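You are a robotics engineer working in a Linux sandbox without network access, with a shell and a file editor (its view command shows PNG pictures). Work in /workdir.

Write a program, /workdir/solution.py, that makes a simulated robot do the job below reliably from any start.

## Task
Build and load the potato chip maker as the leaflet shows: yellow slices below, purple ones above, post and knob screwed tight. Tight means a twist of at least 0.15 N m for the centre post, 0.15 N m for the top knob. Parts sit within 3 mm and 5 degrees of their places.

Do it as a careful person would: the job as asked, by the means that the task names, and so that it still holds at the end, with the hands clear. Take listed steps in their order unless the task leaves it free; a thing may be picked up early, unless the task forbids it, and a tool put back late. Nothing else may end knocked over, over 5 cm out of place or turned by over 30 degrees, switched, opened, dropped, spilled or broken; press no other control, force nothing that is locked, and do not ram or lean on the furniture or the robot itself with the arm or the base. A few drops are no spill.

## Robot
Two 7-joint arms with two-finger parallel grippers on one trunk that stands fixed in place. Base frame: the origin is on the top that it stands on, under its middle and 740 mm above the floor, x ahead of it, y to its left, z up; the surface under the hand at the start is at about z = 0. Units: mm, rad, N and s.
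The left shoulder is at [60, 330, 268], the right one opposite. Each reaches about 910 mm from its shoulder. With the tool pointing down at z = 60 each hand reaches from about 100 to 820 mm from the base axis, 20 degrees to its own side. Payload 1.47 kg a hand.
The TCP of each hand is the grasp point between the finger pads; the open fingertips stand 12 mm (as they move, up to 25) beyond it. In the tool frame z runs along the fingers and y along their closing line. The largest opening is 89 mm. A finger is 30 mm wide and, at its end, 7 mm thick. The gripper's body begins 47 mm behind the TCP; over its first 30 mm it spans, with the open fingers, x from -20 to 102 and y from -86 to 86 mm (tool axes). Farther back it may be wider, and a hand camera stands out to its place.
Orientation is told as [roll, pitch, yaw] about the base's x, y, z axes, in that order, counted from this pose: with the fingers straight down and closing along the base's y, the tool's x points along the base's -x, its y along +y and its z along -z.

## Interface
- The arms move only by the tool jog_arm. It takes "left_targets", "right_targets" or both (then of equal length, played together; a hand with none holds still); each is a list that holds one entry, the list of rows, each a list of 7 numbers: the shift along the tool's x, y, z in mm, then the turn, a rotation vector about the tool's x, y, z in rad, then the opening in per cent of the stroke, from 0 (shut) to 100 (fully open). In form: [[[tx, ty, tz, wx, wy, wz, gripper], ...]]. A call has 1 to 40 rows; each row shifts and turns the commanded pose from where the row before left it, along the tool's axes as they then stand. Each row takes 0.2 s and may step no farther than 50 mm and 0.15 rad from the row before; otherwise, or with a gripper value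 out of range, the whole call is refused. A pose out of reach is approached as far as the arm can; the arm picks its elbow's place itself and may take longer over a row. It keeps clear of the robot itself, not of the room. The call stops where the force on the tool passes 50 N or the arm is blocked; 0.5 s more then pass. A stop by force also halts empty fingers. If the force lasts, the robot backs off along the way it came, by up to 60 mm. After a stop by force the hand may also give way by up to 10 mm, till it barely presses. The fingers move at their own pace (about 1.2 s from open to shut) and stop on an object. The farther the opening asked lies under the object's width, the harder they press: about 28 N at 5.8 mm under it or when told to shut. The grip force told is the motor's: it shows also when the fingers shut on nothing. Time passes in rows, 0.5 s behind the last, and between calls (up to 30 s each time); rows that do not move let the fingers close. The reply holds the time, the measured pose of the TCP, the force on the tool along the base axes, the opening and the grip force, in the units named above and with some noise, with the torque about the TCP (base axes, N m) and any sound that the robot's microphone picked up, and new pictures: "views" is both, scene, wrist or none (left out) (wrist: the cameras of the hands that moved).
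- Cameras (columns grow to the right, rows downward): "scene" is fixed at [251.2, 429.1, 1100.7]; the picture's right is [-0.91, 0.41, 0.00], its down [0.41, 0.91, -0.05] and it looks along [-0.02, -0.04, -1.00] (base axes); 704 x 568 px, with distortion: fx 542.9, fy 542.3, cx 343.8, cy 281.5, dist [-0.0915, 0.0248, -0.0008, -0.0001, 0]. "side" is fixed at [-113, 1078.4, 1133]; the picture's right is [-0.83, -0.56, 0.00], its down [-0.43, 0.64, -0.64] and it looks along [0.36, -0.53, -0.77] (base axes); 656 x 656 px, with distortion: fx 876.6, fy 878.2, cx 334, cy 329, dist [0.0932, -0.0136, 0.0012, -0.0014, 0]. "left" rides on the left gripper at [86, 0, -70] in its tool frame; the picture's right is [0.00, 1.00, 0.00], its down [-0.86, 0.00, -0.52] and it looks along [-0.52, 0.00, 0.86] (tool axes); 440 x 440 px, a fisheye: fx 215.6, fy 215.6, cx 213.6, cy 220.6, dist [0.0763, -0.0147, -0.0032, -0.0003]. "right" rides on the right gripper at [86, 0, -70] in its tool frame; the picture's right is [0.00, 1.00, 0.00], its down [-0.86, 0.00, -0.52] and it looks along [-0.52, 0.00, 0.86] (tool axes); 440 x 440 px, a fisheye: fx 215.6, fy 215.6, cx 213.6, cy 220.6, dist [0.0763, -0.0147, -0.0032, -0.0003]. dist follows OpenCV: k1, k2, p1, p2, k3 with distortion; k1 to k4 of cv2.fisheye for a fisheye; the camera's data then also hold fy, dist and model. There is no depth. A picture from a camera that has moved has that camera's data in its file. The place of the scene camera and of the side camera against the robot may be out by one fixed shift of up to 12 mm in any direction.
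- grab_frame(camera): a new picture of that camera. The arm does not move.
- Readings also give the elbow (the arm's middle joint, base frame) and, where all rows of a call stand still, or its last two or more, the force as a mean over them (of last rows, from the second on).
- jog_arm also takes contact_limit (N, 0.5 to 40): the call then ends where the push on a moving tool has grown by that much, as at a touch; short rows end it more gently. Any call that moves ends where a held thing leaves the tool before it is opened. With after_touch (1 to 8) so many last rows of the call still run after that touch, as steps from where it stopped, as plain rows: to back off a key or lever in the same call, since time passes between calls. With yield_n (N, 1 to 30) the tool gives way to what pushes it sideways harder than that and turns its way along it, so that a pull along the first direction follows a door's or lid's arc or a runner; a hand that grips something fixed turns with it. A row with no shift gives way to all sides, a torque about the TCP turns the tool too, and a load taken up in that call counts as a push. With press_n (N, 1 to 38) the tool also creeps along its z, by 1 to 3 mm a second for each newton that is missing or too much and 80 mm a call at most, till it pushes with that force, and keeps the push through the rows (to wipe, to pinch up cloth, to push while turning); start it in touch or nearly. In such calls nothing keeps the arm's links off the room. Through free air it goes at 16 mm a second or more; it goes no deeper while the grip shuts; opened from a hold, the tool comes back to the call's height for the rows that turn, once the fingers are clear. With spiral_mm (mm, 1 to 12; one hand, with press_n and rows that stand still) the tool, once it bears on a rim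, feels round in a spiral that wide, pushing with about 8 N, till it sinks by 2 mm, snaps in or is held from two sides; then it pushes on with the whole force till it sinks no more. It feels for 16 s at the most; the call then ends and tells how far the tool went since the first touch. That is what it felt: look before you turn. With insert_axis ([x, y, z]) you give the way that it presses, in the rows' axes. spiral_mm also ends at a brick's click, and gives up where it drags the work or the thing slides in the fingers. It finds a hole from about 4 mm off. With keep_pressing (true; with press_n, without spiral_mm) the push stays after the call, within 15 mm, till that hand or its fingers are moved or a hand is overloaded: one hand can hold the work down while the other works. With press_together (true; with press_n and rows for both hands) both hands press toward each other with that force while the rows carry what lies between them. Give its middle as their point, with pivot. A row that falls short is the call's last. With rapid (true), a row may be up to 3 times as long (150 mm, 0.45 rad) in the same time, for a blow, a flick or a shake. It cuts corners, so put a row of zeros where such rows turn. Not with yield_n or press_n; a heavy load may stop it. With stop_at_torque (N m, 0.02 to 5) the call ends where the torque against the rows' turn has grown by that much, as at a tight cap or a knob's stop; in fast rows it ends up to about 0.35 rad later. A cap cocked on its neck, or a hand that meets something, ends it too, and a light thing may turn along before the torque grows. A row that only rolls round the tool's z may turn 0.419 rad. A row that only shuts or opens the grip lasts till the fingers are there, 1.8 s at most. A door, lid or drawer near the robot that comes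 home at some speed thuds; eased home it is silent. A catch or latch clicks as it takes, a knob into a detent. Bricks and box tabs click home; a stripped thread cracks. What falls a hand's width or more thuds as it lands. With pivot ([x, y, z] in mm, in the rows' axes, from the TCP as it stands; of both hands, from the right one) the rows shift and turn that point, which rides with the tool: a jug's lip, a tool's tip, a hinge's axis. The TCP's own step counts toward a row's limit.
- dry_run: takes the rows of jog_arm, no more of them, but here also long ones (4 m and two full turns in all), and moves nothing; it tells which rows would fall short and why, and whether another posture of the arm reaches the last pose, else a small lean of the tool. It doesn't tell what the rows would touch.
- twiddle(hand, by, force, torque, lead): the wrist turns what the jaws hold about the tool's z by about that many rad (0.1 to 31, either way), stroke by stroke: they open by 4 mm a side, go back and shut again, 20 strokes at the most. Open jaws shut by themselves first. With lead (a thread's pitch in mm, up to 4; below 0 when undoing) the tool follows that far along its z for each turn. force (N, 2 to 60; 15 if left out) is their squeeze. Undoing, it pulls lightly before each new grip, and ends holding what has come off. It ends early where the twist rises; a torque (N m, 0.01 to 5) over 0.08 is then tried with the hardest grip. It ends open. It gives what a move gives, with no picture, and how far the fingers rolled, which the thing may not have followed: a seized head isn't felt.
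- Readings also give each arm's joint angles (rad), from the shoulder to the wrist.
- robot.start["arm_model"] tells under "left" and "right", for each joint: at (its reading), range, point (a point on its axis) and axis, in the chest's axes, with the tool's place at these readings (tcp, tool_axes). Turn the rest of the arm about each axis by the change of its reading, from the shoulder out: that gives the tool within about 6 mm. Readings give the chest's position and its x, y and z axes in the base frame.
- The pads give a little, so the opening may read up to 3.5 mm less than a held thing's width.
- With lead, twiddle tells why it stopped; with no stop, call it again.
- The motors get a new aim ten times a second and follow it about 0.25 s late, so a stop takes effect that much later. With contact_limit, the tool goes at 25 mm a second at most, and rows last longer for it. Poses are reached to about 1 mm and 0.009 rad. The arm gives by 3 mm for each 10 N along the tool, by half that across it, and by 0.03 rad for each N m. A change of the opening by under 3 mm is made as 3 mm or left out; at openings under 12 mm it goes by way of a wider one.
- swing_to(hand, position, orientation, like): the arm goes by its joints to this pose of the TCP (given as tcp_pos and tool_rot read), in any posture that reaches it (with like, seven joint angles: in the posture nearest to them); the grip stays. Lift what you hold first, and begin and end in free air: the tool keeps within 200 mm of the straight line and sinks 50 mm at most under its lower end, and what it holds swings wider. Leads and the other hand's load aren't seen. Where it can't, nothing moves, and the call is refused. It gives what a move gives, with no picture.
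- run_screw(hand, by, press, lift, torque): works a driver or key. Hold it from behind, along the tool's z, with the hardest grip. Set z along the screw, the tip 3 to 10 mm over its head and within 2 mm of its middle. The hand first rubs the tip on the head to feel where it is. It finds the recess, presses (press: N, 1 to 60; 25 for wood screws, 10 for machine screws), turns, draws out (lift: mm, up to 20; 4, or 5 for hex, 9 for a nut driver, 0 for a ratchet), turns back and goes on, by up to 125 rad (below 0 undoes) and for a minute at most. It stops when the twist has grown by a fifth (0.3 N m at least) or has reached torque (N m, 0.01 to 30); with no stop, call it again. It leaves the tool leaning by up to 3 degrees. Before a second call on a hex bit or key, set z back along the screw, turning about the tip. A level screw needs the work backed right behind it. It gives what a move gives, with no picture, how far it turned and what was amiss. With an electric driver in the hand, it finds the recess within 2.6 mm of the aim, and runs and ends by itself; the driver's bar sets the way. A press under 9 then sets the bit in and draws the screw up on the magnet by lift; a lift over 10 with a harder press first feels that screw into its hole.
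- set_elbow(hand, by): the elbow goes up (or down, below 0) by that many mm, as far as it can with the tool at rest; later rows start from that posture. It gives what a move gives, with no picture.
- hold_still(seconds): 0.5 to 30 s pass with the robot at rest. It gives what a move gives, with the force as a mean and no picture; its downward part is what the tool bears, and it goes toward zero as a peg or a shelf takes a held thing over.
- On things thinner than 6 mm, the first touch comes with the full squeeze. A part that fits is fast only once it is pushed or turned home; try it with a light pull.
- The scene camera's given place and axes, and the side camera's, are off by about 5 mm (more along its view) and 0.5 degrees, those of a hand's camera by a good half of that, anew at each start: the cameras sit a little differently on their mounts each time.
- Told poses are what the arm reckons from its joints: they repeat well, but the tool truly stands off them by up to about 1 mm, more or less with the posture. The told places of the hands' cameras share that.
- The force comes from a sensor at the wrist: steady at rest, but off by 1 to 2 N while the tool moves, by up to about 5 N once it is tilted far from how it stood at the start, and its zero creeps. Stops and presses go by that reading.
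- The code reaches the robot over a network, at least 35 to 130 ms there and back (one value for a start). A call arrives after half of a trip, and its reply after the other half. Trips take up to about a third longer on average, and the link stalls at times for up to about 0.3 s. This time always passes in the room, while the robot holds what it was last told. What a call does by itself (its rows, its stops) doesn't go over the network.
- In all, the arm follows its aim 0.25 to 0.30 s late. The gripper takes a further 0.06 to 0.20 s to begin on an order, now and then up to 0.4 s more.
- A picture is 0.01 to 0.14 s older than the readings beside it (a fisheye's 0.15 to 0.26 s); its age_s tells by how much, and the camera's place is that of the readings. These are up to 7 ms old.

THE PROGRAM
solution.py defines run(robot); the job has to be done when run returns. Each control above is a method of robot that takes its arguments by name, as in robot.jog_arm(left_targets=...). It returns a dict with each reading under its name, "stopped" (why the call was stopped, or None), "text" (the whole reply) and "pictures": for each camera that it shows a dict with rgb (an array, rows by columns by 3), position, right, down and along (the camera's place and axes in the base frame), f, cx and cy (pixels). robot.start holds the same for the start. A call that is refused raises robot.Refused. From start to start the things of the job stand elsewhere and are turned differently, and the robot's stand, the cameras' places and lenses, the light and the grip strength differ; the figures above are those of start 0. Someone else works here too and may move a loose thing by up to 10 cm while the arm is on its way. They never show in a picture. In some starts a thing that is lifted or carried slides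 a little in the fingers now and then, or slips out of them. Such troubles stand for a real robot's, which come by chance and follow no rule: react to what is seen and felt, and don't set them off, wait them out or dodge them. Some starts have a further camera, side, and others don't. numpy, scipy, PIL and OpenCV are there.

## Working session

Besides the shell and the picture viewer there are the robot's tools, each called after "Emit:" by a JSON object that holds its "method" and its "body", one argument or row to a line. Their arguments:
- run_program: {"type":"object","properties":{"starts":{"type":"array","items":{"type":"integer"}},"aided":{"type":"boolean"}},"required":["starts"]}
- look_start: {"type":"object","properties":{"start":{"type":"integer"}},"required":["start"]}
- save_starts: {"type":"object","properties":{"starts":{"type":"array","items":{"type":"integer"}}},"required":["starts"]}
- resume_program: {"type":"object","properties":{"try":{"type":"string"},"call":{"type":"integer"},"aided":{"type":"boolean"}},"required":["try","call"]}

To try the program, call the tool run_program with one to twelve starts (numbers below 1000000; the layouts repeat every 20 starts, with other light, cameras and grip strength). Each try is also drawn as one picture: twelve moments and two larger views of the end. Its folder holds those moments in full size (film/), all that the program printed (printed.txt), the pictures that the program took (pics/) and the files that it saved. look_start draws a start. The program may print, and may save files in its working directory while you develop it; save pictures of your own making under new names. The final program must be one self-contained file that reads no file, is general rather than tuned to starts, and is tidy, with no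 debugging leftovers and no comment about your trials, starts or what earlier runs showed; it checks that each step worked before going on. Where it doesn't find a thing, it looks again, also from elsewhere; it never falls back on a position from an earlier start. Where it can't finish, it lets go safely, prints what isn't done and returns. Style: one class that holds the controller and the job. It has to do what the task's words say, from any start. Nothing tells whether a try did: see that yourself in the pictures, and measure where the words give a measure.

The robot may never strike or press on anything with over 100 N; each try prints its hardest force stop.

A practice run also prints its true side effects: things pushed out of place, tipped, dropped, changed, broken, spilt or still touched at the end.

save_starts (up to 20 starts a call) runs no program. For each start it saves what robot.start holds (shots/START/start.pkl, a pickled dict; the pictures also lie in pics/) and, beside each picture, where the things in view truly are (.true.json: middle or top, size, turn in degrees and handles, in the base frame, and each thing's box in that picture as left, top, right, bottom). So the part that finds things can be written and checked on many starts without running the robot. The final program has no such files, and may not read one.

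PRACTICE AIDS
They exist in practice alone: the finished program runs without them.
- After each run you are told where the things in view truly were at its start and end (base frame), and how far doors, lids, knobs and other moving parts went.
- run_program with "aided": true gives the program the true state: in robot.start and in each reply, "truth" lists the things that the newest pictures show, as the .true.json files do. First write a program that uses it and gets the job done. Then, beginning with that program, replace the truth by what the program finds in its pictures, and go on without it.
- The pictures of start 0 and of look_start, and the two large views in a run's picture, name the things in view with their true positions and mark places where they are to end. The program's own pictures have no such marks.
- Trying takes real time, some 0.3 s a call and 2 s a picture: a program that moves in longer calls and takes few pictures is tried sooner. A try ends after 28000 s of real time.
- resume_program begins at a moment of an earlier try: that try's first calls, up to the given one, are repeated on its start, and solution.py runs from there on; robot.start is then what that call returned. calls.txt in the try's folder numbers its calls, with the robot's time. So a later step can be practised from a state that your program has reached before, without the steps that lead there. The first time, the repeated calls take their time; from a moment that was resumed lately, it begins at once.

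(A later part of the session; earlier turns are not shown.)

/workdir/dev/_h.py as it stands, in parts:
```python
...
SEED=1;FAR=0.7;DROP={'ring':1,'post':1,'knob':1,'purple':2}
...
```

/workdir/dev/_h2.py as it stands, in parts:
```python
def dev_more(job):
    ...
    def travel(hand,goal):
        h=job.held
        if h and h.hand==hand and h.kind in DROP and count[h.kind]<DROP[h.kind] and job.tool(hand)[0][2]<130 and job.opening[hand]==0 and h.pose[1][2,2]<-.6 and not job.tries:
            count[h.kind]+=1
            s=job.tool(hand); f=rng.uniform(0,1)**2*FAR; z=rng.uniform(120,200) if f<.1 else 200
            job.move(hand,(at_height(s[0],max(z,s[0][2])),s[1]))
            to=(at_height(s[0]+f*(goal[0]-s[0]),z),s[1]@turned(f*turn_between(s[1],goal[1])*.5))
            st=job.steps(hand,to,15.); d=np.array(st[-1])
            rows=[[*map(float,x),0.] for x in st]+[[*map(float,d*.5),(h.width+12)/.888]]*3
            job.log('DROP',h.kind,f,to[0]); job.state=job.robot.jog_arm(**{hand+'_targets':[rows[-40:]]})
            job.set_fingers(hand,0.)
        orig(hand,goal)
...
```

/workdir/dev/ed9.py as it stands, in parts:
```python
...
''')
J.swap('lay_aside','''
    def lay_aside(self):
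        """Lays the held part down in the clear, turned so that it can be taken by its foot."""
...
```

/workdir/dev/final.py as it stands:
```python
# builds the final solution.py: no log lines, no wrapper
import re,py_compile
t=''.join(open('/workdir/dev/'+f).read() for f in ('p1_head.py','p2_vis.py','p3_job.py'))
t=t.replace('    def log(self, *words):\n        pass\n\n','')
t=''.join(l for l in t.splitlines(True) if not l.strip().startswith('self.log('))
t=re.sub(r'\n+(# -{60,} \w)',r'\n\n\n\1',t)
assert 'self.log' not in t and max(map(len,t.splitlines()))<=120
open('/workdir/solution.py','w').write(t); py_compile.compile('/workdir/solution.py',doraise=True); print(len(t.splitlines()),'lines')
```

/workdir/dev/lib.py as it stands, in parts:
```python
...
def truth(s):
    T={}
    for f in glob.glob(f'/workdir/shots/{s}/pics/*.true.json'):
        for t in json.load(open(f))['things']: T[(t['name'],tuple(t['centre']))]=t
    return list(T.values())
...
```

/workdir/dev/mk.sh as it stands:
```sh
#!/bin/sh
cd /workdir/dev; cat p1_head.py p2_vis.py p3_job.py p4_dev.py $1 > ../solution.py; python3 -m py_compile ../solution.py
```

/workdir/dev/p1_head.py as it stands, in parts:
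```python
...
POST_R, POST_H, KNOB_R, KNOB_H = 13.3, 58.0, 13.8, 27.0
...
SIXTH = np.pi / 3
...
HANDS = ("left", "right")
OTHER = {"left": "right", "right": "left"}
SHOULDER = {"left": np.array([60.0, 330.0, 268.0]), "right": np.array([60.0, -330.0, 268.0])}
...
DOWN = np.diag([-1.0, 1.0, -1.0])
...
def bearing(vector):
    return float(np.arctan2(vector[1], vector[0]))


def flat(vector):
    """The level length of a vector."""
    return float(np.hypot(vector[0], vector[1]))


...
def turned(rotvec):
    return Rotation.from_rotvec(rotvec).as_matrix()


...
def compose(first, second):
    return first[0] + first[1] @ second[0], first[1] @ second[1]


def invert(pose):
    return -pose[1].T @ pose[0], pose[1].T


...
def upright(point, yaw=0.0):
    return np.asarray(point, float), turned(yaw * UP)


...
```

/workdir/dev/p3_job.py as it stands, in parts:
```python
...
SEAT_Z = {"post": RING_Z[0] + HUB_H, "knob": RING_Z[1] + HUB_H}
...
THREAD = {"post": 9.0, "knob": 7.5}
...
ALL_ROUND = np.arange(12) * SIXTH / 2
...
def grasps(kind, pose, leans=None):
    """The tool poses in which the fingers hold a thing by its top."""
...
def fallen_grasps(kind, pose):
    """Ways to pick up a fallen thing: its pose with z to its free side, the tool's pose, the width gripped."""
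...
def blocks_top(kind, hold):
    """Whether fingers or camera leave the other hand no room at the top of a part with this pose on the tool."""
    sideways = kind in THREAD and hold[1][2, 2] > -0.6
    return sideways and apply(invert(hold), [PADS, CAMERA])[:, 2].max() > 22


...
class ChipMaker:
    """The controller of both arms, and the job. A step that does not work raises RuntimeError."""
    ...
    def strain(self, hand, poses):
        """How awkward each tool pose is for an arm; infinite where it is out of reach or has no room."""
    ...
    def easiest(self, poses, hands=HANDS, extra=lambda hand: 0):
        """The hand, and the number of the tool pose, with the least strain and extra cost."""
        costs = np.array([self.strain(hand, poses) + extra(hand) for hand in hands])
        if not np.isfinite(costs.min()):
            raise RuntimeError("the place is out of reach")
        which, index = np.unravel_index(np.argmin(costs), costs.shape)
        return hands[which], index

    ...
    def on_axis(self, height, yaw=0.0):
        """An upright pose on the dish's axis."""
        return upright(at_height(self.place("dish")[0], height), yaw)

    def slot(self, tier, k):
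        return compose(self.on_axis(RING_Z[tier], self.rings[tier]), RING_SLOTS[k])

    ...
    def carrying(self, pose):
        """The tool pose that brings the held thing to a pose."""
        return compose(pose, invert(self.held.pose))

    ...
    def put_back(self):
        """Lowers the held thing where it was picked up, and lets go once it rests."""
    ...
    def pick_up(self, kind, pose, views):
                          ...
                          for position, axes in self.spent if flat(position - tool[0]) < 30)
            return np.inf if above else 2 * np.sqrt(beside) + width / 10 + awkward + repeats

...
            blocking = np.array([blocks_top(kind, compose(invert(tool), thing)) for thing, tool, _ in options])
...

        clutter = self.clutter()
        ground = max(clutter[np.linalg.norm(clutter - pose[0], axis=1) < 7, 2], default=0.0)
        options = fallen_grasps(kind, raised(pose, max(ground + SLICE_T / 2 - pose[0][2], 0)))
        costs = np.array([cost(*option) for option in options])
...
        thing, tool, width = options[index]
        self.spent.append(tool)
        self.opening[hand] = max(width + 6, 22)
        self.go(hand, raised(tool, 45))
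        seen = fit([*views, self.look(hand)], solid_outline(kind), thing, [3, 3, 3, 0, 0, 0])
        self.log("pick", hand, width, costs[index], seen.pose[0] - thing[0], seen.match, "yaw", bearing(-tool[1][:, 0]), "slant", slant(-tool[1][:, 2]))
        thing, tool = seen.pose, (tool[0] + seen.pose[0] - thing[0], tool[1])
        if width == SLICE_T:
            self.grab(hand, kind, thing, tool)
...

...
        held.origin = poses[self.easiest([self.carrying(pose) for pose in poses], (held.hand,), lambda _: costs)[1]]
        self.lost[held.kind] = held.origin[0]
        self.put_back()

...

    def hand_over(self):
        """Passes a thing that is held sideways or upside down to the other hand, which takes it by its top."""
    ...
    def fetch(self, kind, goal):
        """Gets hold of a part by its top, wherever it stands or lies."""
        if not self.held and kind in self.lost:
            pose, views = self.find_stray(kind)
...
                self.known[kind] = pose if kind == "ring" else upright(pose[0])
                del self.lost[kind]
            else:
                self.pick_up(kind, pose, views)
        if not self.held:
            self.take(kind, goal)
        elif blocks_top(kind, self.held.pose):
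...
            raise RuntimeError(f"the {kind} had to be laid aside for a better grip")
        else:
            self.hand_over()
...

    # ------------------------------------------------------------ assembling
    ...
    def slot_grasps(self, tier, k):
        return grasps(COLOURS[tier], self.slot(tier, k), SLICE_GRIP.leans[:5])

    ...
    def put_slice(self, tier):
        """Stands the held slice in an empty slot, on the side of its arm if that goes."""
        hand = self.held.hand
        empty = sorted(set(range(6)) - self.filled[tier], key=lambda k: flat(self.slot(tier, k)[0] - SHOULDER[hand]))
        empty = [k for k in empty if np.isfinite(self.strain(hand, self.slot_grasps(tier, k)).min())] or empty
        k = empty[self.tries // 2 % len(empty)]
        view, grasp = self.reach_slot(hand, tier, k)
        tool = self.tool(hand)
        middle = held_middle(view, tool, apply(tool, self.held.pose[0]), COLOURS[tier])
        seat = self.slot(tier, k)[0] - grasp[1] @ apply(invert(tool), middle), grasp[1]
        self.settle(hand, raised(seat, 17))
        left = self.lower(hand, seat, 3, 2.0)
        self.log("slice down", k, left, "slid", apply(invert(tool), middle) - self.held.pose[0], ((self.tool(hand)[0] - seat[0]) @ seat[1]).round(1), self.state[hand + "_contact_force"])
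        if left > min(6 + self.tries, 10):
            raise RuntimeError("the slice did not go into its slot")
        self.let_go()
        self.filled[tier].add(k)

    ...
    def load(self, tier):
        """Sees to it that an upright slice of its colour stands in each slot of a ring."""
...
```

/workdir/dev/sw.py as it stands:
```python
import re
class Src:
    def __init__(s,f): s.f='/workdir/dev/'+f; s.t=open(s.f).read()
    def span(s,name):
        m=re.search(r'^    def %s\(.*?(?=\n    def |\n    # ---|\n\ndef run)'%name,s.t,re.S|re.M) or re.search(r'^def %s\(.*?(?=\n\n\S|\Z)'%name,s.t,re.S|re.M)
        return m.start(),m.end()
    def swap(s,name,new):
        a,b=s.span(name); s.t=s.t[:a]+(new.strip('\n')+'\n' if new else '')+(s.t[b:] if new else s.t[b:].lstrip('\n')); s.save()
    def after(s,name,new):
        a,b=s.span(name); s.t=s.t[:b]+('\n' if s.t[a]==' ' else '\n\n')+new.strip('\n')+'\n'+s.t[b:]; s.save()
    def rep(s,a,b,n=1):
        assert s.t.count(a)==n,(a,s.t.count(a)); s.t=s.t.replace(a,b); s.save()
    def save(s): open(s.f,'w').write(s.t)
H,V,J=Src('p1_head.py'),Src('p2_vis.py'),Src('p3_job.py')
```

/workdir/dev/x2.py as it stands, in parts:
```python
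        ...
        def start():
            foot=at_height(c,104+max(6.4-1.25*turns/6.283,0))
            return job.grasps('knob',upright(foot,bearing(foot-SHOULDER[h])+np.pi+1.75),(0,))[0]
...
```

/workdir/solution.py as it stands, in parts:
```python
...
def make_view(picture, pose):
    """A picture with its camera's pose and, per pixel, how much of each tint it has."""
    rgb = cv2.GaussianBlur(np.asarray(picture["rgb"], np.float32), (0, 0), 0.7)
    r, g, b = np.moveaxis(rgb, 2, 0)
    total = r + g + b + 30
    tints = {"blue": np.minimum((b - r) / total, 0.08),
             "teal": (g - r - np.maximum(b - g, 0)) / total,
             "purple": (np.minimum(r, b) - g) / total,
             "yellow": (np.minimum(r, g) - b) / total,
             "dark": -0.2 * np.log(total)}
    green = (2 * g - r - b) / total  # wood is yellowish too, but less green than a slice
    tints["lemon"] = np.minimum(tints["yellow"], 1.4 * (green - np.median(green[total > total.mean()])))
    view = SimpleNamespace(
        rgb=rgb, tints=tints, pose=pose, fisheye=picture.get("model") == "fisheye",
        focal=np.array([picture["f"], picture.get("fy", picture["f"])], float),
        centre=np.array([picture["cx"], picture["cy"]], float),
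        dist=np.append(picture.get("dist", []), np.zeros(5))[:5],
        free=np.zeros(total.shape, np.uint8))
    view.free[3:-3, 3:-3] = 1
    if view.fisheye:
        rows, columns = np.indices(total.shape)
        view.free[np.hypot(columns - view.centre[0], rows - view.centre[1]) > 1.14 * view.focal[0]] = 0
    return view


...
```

```bash
cd /workdir/dev; python3 - <<'E'
from sw import *
J.swap('lay_aside','''
    def set_aside(self, hand):
        """Puts the held part down in the clear, where a hand can take it: by its foot if it lies, else by its top."""
        held, lies = self.held, blocks_top(self.held.kind, self.held.pose)
        rest = (np.array([-POST_H / 2, 0, POST_R]), turned([0, np.pi / 2, 0])) if lies else upright([0, 0, 0])
        poses = [compose(upright(place, yaw), rest) for place in self.clearings for yaw in ALL_ROUND]
        later = [fallen_grasps(held.kind, pose)[0][1] if lies else grasps(held.kind, pose)[0] for pose in poses]
        costs = self.strain(hand, later) + 3 * (np.arange(len(poses)) // len(ALL_ROUND))
        held.origin = poses[self.easiest([self.carrying(pose) for pose in poses], (held.hand,), lambda _: costs)[1]]
        self.lost[held.kind] = held.origin[0]
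        self.put_back()
''')
J.after('set_aside','''
    def reaches_thread(self, hand, kind):
        return np.isfinite(self.strain(hand, grasps(kind, self.on_axis(SEAT_Z[kind]), (0,)))).sum() > 3
''')
J.rep('''        elif blocks_top(kind, self.held.pose):
            self.lay_aside()
            raise RuntimeError(f"the {kind} had to be laid aside for a better grip")
        self.hand_over()
''','''        elif blocks_top(kind, self.held.pose):
            self.set_aside(self.held.hand)
            raise RuntimeError(f"the {kind} had to be laid aside for a better grip")
        else:
            self.hand_over()
            if kind in THREAD and not self.reaches_thread(self.held.hand, kind):
                self.set_aside(OTHER[self.held.hand])
                raise RuntimeError(f"the {kind} had to be set down for the other hand")
''')
J.rep('''        blocking = np.array([blocks_top(kind, compose(invert(tool), thing)) for thing, tool, _ in options])
        detours = {one: (one in self.parked) + blocking * flat(self.clearings[0] - SHOULDER[one]) / 70 for one in HANDS}
        hand, index = self.easiest([tool for _, tool, _ in options], extra=lambda one: costs + detours[one])
''','''        hand, index = self.easiest([tool for _, tool, _ in options], extra=lambda one: costs + detours(one))
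''')
J.rep('''        clutter = self.clutter()
''','''        def detours(one):
            blocking = np.array([blocks_top(kind, compose(invert(tool), thing)) for thing, tool, _ in options])
            relay = kind in THREAD and not self.reaches_thread(OTHER[one], kind)
            return (one in self.parked) + blocking * flat(self.clearings[0] - SHOULDER[one]) / 70 + 4 * relay

        clutter = self.clutter()
''')
E
cat > t42.py <<'E'
from lib import *
exec(open('p3_job.py').read())
for s in range(20):
    st=pickle.load(open(f'/workdir/shots/{s}/start.pkl','rb')); T=truth(s)
    j=ChipMaker(SimpleNamespace(start=st)); d=[t for t in T if 'dish' in t['name']][0]['centre']; j.known['dish']=upright([d[0],d[1],0])
    yaw=bearing(j.on_axis(0)[0]-SHOULDER['left'])+SIXTH/2; j.rings=[yaw,yaw]
    order=sorted(range(6),key=lambda k:flat(j.slot(0,k)[0]-SHOULDER['left']))
    print(s,d[:2],[[int(np.isfinite(j.strain(h,grasps(k,j.on_axis(SEAT_Z[k]),(0,)))).sum()) for k in THREAD] for h in HANDS],[np.array([j.strain('right',j.slot_grasps(t,k)).min() for k in order]).round(1) for t in (0,1)])
E
python3 t42.py; sed -n '/def fetch/,/# -----/p' p3_job.py
```

```text
0 [322.0, 311.0] [[11, 11], [0, 0]] [array([1.7, 4.5, 2.6, 0.5, 2.6, 1.5]), array([1.7, 4.5, 2.6, 0.5, 2.6, 1.5])]
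1 [347.0, 353.0] [[11, 11], [0, 0]] [array([inf, 2.2, 1.4, inf, inf, inf]), array([inf, 2.2, 1.4, inf, inf, inf])]
2 [326.0, -33.0] [[11, 11], [11, 11]] [array([0.1, 0.4, 0. , 0. , 0.3, 0.2]), array([0.1, 0.4, 0. , 0. , 0.3, 0.2])]
3 [284.0, 331.0] [[11, 11], [0, 0]] [array([2.5, inf, 3.4, 1.3, 2.7, 3. ]), array([2.5, inf, 3.4, 1.3, 2.7, 3. ])]
4 [342.0, 1.0] [[11, 11], [11, 11]] [array([0.3, 0.1, 0. , 0. , 0.2, 0.2]), array([0.3, 0.1, 0. , 0. , 0.2, 0.2])]
5 [281.0, 147.0] [[11, 11], [11, 11]] [array([1.9, 1.1, 0. , 0. , 0.3, 0.9]), array([1.9, 1.1, 0. , 0. , 0.3, 0.9])]
6 [289.0, -122.0] [[11, 11], [11, 11]] [array([0.1, 0.4, 0. , 0. , 0.3, 0.2]), array([0.1, 0.4, 0. , 0. , 0.3, 0.2])]
7 [338.0, -75.0] [[11, 11], [11, 11]] [array([0.1, 0.3, 0. , 0. , 0.2, 0.2]), array([0.1, 0.3, 0. , 0. , 0.2, 0.2])]
8 [330.0, -1.0] [[11, 11], [11, 11]] [array([0.1, 0.4, 0. , 0. , 0.3, 0.2]), array([0.1, 0.4, 0. , 0. , 0.3, 0.2])]
9 [357.0, 194.0] [[11, 11], [11, 11]] [array([0.2, 0.9, 0. , 0.3, 0.3, 0.2]), array([0.2, 0.9, 0. , 0.3, 0.3, 0.2])]
10 [288.0, 358.0] [[11, 11], [0, 0]] [array([inf, 2.9, 1.8, 3.9, 3.3, inf]), array([inf, 2.9, 1.8, 3.9, 3.3, inf])]
11 [340.0, 137.0] [[11, 11], [11, 11]] [array([0.3, 1. , 0. , 0. , 0.2, 0.2]), array([0.3, 1. , 0. , 0. , 0.2, 0.2])]
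12 [328.0, 284.0] [[11, 11], [11, 11]] [array([1.2, 2.7, 0.1, 1.7, 1.8, 1. ]), array([1.2, 2.7, 0.1, 1.7, 1.8, 1. ])]
13 [332.0, 117.0] [[11, 11], [11, 11]] [array([0.3, 1. , 0. , 0. , 0.2, 0.2]), array([0.3, 1. , 0. , 0. , 0.2, 0.2])]
14 [328.0, 3.0] [[11, 11], [11, 11]] [array([0.1, 0.4, 0. , 0. , 0.3, 0.2]), array([0.1, 0.4, 0. , 0. , 0.3, 0.2])]
15 [348.0, 321.0] [[11, 11], [0, 0]] [array([inf, 1.4, 2.7, 0.6, 2.9, inf]), array([inf, 1.4, 2.6, 0.6, 2.9, inf])]
16 [286.0, 307.0] [[11, 11], [9, 9]] [array([2.2, 4.2, 1. , 2.7, 2.1, 1.3]), array([2.2, 4.3, 1. , 2.7, 2.1, 1.3])]
17 [362.0, -145.0] [[11, 11], [11, 11]] [array([0.2, 0.3, 0. , 0. , 0.3, 0.2]), array([0.2, 0.3, 0. , 0. , 0.3, 0.2])]
18 [343.0, 99.0] [[11, 11], [11, 11]] [array([0.8, 0.3, 0. , 0. , 0.2, 0.2]), array([0.8, 0.3, 0. , 0. , 0.2, 0.2])]
19 [324.0, 249.0] [[11, 11], [11, 11]] [array([1.1, 2.1, 1. , 0. , 0.7, 0.7]), array([1.1, 2.1, 1. , 0. , 0.7, 0.7])]
    def fetch(self, kind, goal):
        """Gets hold of a part by its top, wherever it stands or lies."""
        if not self.held and kind in self.lost:
            pose, views = self.find_stray(kind)
            if kind == "ring" or slant(pose[1][:, 2]) < 0.6:
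                self.known[kind] = pose if kind == "ring" else upright(pose[0])
                del self.lost[kind]
            else:
                self.pick_up(kind, pose, views)
        if not self.held:
            self.take(kind, goal)
        elif blocks_top(kind, self.held.pose):
            self.set_aside(self.held.hand)
            raise RuntimeError(f"the {kind} had to be laid aside for a better grip")
        else:
            self.hand_over()
            if kind in THREAD and not self.reaches_thread(self.held.hand, kind):
                self.set_aside(OTHER[self.held.hand])
                raise RuntimeError(f"the {kind} had to be set down for the other hand")

    # ------------------------------------------------------------ assembling
```

```bash
cd /workdir/dev; python3 - <<'E'
from sw import *
J.rep('''self.slot_grasps(tier, k)).min())] or empty
''','''self.slot_grasps(tier, k)).min())]
        if not empty:  # a slice is round, so its free side may count as the top for the other hand
            self.held.pose = compose(self.held.pose, (np.zeros(3), DOWN))
            raise RuntimeError(f"the {hand} hand does not reach an empty slot")
''')
E
sed '$d' _h2.py | sed 's/and not job.tries:/and not job.tries and len(job.filled[0])>=AFTER:/' > _h4.py; cat >> _h4.py <<'E'
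DROP={"yellow":3,"post":1}; SEED=47; FAR=0.3; AFTER=4
def dev_hook(job):
    dev_more(job)
    plan=job.plan(); job.plan=lambda:plan[:6]
E
./mk.sh _h4.py
```

```text
(no output)
```

Emit:
{"method": "run_program", "body": {
  "starts": [621,630,635,641],
  "aided": true
}}

```text
start 621: the program ran to its end; ended at 831 s after 488 calls; force stops 0; side effects: none; picture: runs/066_start621/film.png
truly, at the start (base frame, mm): drip dish middle [347.0, 353.0, 21.0], turned 86.0 degrees; slotted ring middle [247.0, -131.0, 13.0], turned -84.0 degrees; yellow potato slice middle [212.0, 646.0, 28.0], turned -104.0 degrees; yellow potato slice middle [255.0, 636.0, 28.0], turned -104.0 degrees; yellow potato slice middle [298.0, 625.0, 28.0], turned -104.0 degrees; yellow potato slice middle [340.0, 614.0, 28.0], turned -104.0 degrees; yellow potato slice middle [383.0, 603.0, 28.0], turned -104.0 degrees; yellow potato slice middle [426.0, 593.0, 28.0], turned -104.0 degrees; slotted ring middle [387.0, -26.0, 13.0], turned -84.0 degrees; purple potato slice middle [232.0, 724.0, 28.0], turned -104.0 degrees; purple potato slice middle [275.0, 713.0, 28.0], turned -104.0 degrees; purple potato slice middle [317.0, 703.0, 28.0], turned -104.0 degrees; purple potato slice middle [360.0, 692.0, 28.0], turned -104.0 degrees; purple potato slice middle [403.0, 681.0, 28.0], turned -104.0 degrees; purple potato slice middle [445.0, 670.0, 28.0], turned -104.0 degrees; centre post middle [415.0, -154.0, 49.0], turned 96.0 degrees
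truly, at the end (base frame, mm): drip dish middle [346.0, 354.0, 21.0], turned 86.0 degrees; slotted ring middle [247.0, -131.0, 13.0], turned -84.0 degrees; yellow potato slice middle [394.0, 338.0, 35.0], turned 161.0 degrees; yellow potato slice middle [385.0, 388.0, 35.0], turned 41.0 degrees; yellow potato slice middle [356.0, 305.0, 35.0], turned 100.0 degrees; yellow potato slice middle [337.0, 403.0, 35.0], turned -79.0 degrees; yellow potato slice middle [310.0, 322.0, 35.0], turned -140.0 degrees; yellow potato slice middle [301.0, 370.0, 35.0], turned 160.0 degrees; slotted ring middle [347.0, 354.0, 19.0], turned -19.0 degrees; purple potato slice middle [232.0, 724.0, 28.0], turned -104.0 degrees; purple potato slice middle [275.0, 713.0, 28.0], turned -104.0 degrees; purple potato slice middle [317.0, 703.0, 28.0], turned -104.0 degrees; purple potato slice middle [360.0, 692.0, 28.0], turned -104.0 degrees; purple potato slice middle [403.0, 681.0, 28.0], turned -104.0 degrees; purple potato slice middle [445.0, 670.0, 28.0], turned -104.0 degrees; centre post middle [346.0, 354.0, 73.0], turned -163.0 degrees
Setback: the yellow slice slipped out of the fingers.
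Setback: the left arm fell short.
Setback: the left arm fell short.
Setback: the right hand does not reach an empty slot.
Setback: the post slipped out of the fingers.

start 630: the program ran to its end; ended at 679 s after 434 calls; force stops 0; side effects: none; picture: runs/066_start630/film.png
truly, at the start (base frame, mm): drip dish middle [288.0, 358.0, 21.0], turned 31.0 degrees; slotted ring middle [177.0, -52.0, 13.0], turned -92.0 degrees; yellow potato slice middle [165.0, 613.0, 28.0], turned -89.0 degrees; yellow potato slice middle [209.0, 614.0, 28.0], turned -89.0 degrees; yellow potato slice middle [253.0, 615.0, 28.0], turned -89.0 degrees; yellow potato slice middle [297.0, 615.0, 28.0], turned -89.0 degrees; yellow potato slice middle [341.0, 616.0, 28.0], turned -89.0 degrees; yellow potato slice middle [385.0, 617.0, 28.0], turned -89.0 degrees; slotted ring middle [331.0, 32.0, 13.0], turned -92.0 degrees; purple potato slice middle [164.0, 693.0, 28.0], turned -89.0 degrees; purple potato slice middle [208.0, 694.0, 28.0], turned -89.0 degrees; purple potato slice middle [252.0, 695.0, 28.0], turned -89.0 degrees; purple potato slice middle [296.0, 695.0, 28.0], turned -89.0 degrees; purple potato slice middle [340.0, 696.0, 28.0], turned -89.0 degrees; purple potato slice middle [384.0, 697.0, 28.0], turned -89.0 degrees; centre post middle [340.0, -99.0, 49.0], turned 88.0 degrees
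truly, at the end (base frame, mm): drip dish middle [288.0, 359.0, 21.0], turned 32.0 degrees; slotted ring middle [288.0, 359.0, 19.0], turned -81.0 degrees; yellow potato slice middle [333.0, 341.0, 35.0], turned 159.0 degrees; yellow potato slice middle [326.0, 391.0, 35.0], turned 39.0 degrees; yellow potato slice middle [296.0, 310.0, 35.0], turned 98.0 degrees; yellow potato slice middle [280.0, 410.0, 35.0], turned -82.0 degrees; yellow potato slice middle [243.0, 377.0, 35.0], turned 159.0 degrees; yellow potato slice middle [250.0, 329.0, 35.0], turned -141.0 degrees; slotted ring middle [331.0, 32.0, 13.0], turned -92.0 degrees; purple potato slice middle [163.0, 693.0, 28.0], turned -89.0 degrees; purple potato slice middle [207.0, 694.0, 28.0], turned -89.0 degrees; purple potato slice middle [251.0, 695.0, 28.0], turned -89.0 degrees; purple potato slice middle [295.0, 695.0, 28.0], turned -89.0 degrees; purple potato slice middle [339.0, 696.0, 28.0], turned -89.0 degrees; purple potato slice middle [383.0, 697.0, 28.0], turned -89.0 degrees; centre post middle [288.0, 359.0, 73.0], turned 126.0 degrees
Setback: the yellow slice slipped out of the fingers.
Setback: the yellow slice slipped out of the fingers.
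Setback: the yellow slice slipped out of the fingers.
Setback: the post slipped out of the fingers.

start 635: the program ran to its end; ended at 584 s after 385 calls; force stops 0; side effects: none; picture: runs/066_start635/film.png
truly, at the start (base frame, mm): drip dish middle [348.0, 321.0, 21.0], turned -76.0 degrees; slotted ring middle [248.0, -60.0, 13.0], turned -92.0 degrees; yellow potato slice middle [235.0, 613.0, 28.0], turned -97.0 degrees; yellow potato slice middle [278.0, 607.0, 28.0], turned -97.0 degrees; yellow potato slice middle [322.0, 602.0, 28.0], turned -97.0 degrees; yellow potato slice middle [366.0, 597.0, 28.0], turned -97.0 degrees; yellow potato slice middle [409.0, 592.0, 28.0], turned -97.0 degrees; yellow potato slice middle [453.0, 587.0, 28.0], turned -97.0 degrees; slotted ring middle [402.0, 25.0, 13.0], turned -92.0 degrees; purple potato slice middle [244.0, 692.0, 28.0], turned -97.0 degrees; purple potato slice middle [288.0, 687.0, 28.0], turned -97.0 degrees; purple potato slice middle [331.0, 682.0, 28.0], turned -97.0 degrees; purple potato slice middle [375.0, 676.0, 28.0], turned -97.0 degrees; purple potato slice middle [419.0, 671.0, 28.0], turned -97.0 degrees; purple potato slice middle [462.0, 666.0, 28.0], turned -97.0 degrees; centre post middle [412.0, -106.0, 49.0], turned 88.0 degrees
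truly, at the end (base frame, mm): drip dish middle [347.0, 321.0, 21.0], turned -76.0 degrees; slotted ring middle [348.0, 321.0, 19.0], turned -30.0 degrees; yellow potato slice middle [390.0, 296.0, 35.0], turned 150.0 degrees; yellow potato slice middle [391.0, 347.0, 35.0], turned 30.0 degrees; yellow potato slice middle [348.0, 270.0, 35.0], turned 90.0 degrees; yellow potato slice middle [348.0, 371.0, 35.0], turned -90.0 degrees; yellow potato slice middle [305.0, 297.0, 35.0], turned -151.0 degrees; yellow potato slice middle [306.0, 346.0, 35.0], turned 150.0 degrees; slotted ring middle [402.0, 25.0, 13.0], turned -92.0 degrees; purple potato slice middle [244.0, 692.0, 28.0], turned -97.0 degrees; purple potato slice middle [288.0, 687.0, 28.0], turned -97.0 degrees; purple potato slice middle [331.0, 682.0, 28.0], turned -97.0 degrees; purple potato slice middle [375.0, 676.0, 28.0], turned -97.0 degrees; purple potato slice middle [419.0, 671.0, 28.0], turned -97.0 degrees; purple potato slice middle [462.0, 666.0, 28.0], turned -97.0 degrees; centre post middle [347.0, 321.0, 73.0], turned 138.0 degrees
Setback: the yellow slice slipped out of the fingers.
Setback: the yellow slice slipped out of the fingers.
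Setback: the post slipped out of the fingers.

start 641: the program ran to its end; ended at 620 s after 406 calls; force stops 0; side effects: none; picture: runs/066_start641/film.png
truly, at the start (base frame, mm): drip dish middle [347.0, 353.0, 21.0], turned 86.0 degrees; slotted ring middle [247.0, -131.0, 13.0], turned -84.0 degrees; yellow potato slice middle [213.0, 646.0, 28.0], turned -104.0 degrees; yellow potato slice middle [255.0, 636.0, 28.0], turned -104.0 degrees; yellow potato slice middle [298.0, 625.0, 28.0], turned -104.0 degrees; yellow potato slice middle [341.0, 614.0, 28.0], turned -104.0 degrees; yellow potato slice middle [383.0, 603.0, 28.0], turned -104.0 degrees; yellow potato slice middle [426.0, 593.0, 28.0], turned -104.0 degrees; slotted ring middle [387.0, -26.0, 13.0], turned -84.0 degrees; purple potato slice middle [232.0, 724.0, 28.0], turned -104.0 degrees; purple potato slice middle [275.0, 713.0, 28.0], turned -104.0 degrees; purple potato slice middle [318.0, 702.0, 28.0], turned -104.0 degrees; purple potato slice middle [360.0, 692.0, 28.0], turned -104.0 degrees; purple potato slice middle [403.0, 681.0, 28.0], turned -104.0 degrees; purple potato slice middle [446.0, 670.0, 28.0], turned -104.0 degrees; centre post middle [415.0, -154.0, 49.0], turned 96.0 degrees
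truly, at the end (base frame, mm): drip dish middle [347.0, 353.0, 21.0], turned 87.0 degrees; slotted ring middle [247.0, -131.0, 13.0], turned -84.0 degrees; yellow potato slice middle [394.0, 332.0, 35.0], turned 156.0 degrees; yellow potato slice middle [388.0, 382.0, 35.0], turned -144.0 degrees; yellow potato slice middle [354.0, 303.0, 35.0], turned 97.0 degrees; yellow potato slice middle [342.0, 403.0, 35.0], turned -83.0 degrees; yellow potato slice middle [309.0, 324.0, 35.0], turned -143.0 degrees; yellow potato slice middle [304.0, 372.0, 35.0], turned 157.0 degrees; slotted ring middle [348.0, 353.0, 19.0], turned -23.0 degrees; purple potato slice middle [232.0, 724.0, 28.0], turned -104.0 degrees; purple potato slice middle [275.0, 713.0, 28.0], turned -104.0 degrees; purple potato slice middle [318.0, 702.0, 28.0], turned -104.0 degrees; purple potato slice middle [360.0, 692.0, 28.0], turned -104.0 degrees; purple potato slice middle [403.0, 681.0, 28.0], turned -104.0 degrees; purple potato slice middle [446.0, 670.0, 28.0], turned -104.0 degrees; centre post middle [347.0, 353.0, 73.0], turned 151.0 degrees
Setback: the yellow slice slipped out of the fingers.
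Setback: the yellow slice slipped out of the fingers.
Setback: the fingers missed the slice's rim.
Setback: the right hand does not reach an empty slot.
Setback: the post slipped out of the fingers.
```

```bash
cd /workdir/runs; grep -B3 -A1 "short" 066_start621/log.txt | sed 's/np.float32//g; s/array//g' | cut -c1-200 | head -16; for r in 621 641; do grep -A12 "does not reach" 066_start$r/log.txt | cut -c1-150| grep "meet\|width\|in hand\|slice down"; done; grep -l "hardest press" 06[3-6]*/log.txt; cd ..; python3 dev/final.py && cp solution.py dev/final_v4.py; python3 -m pyflakes solution.py 2>/dev/null
```

```text
[188 309.1] stray yellow [260.  -35.6   0. ] [(([ 70.4, -35.5,  24.2]), 87, 0.77, (0.77))]
[188 309.1] stray truth [69.0, -35.0, 22.0] 127 70.0 [-9.0, 53.0]
[188 309.1] stray truth [69.0, -35.0, 22.0] 127 70.0 [-9.0, 53.0]
[190 313.6] short [ 71.7 -35.9 121.9] [ 71.77 -36.1   97.89] [1.421, -0.164, 0.094, 2.546, 0.093, 0.785, 2.615]
[190 313.6] SETBACK the left arm fell short
[192 316.3] STEP load 0
--
[211 352.4] stray yellow [260.   -34.55   0.  ] [(([ 69. , -34.7,  21.6]), 93, 1.0, (0.82))]
[211 352.4] stray truth [69.0, -35.0, 22.0] 127 70.0 [-9.0, 53.0]
[211 352.4] stray truth [69.0, -35.0, 22.0] 127 70.0 [-9.0, 53.0]
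[213 358.4] short [ 69.9 -35.4 128.7] [ 70.35 -35.17  95.31] [1.468, -0.182, 0.052, 2.541, 0.079, 0.806, -0.468]
[213 358.4] SETBACK the left arm fell short
[214 359.9] STEP load 0
[311 529.1] in hand yellow [ 0.2  0.  -0. ] [-0.1  0.1  0. ] 0.34 0.04
[322 544.2] meet 1.57 [0.  0.1 0.6] [0.73, 0.042, -0.024, 2.314, 2.107, 1.093, -2.492] [-0.267, -0.169, -0.155, 2.552, 1.241, 1.822, 0.721] 
[323 545.9] width 2.4 18.9 [1.0, -0.1, -0.4]
[336 568.7] slice down 0 -0.78 slid [-0.   -0.   -0.75] [0.2 0.1 0.8] [0.5, 0.0, 0.1]
[355 597.6] width 26.8 22.1 [0.3, -0.1, 0.6]
[251 368.5] in hand yellow [ 0.2  0.  -0. ] [-0.1  0.1 -0. ] 0.35 0.21
[262 383.0] meet 1.57 [0.39 0.36 0.52] [0.688, 0.037, 0.019, 2.32, 2.108, 1.089, -2.494] [-0.265, -0.141, -0.154, 2.538, 1.239, 1.845, 0.7] 
[263 384.4] width 2.4 23.8 [0.0, 0.1, -0.5]
[275 406.6] slice down 5 -0.01 slid [ 0.   0.  -1.5] [-0.2  0.5  0. ] [-0.3, -0.3, 0.1]
[295 433.1] width 26.8 27.0 [-0.4, 0.1, 0.3]
1630 lines
```

```bash
cd /workdir; cmp solution.py dev/final_v4.py && echo same; wc -l solution.py; python3 -m py_compile solution.py && echo ok
```

```text
same
1630 solution.py
ok
```

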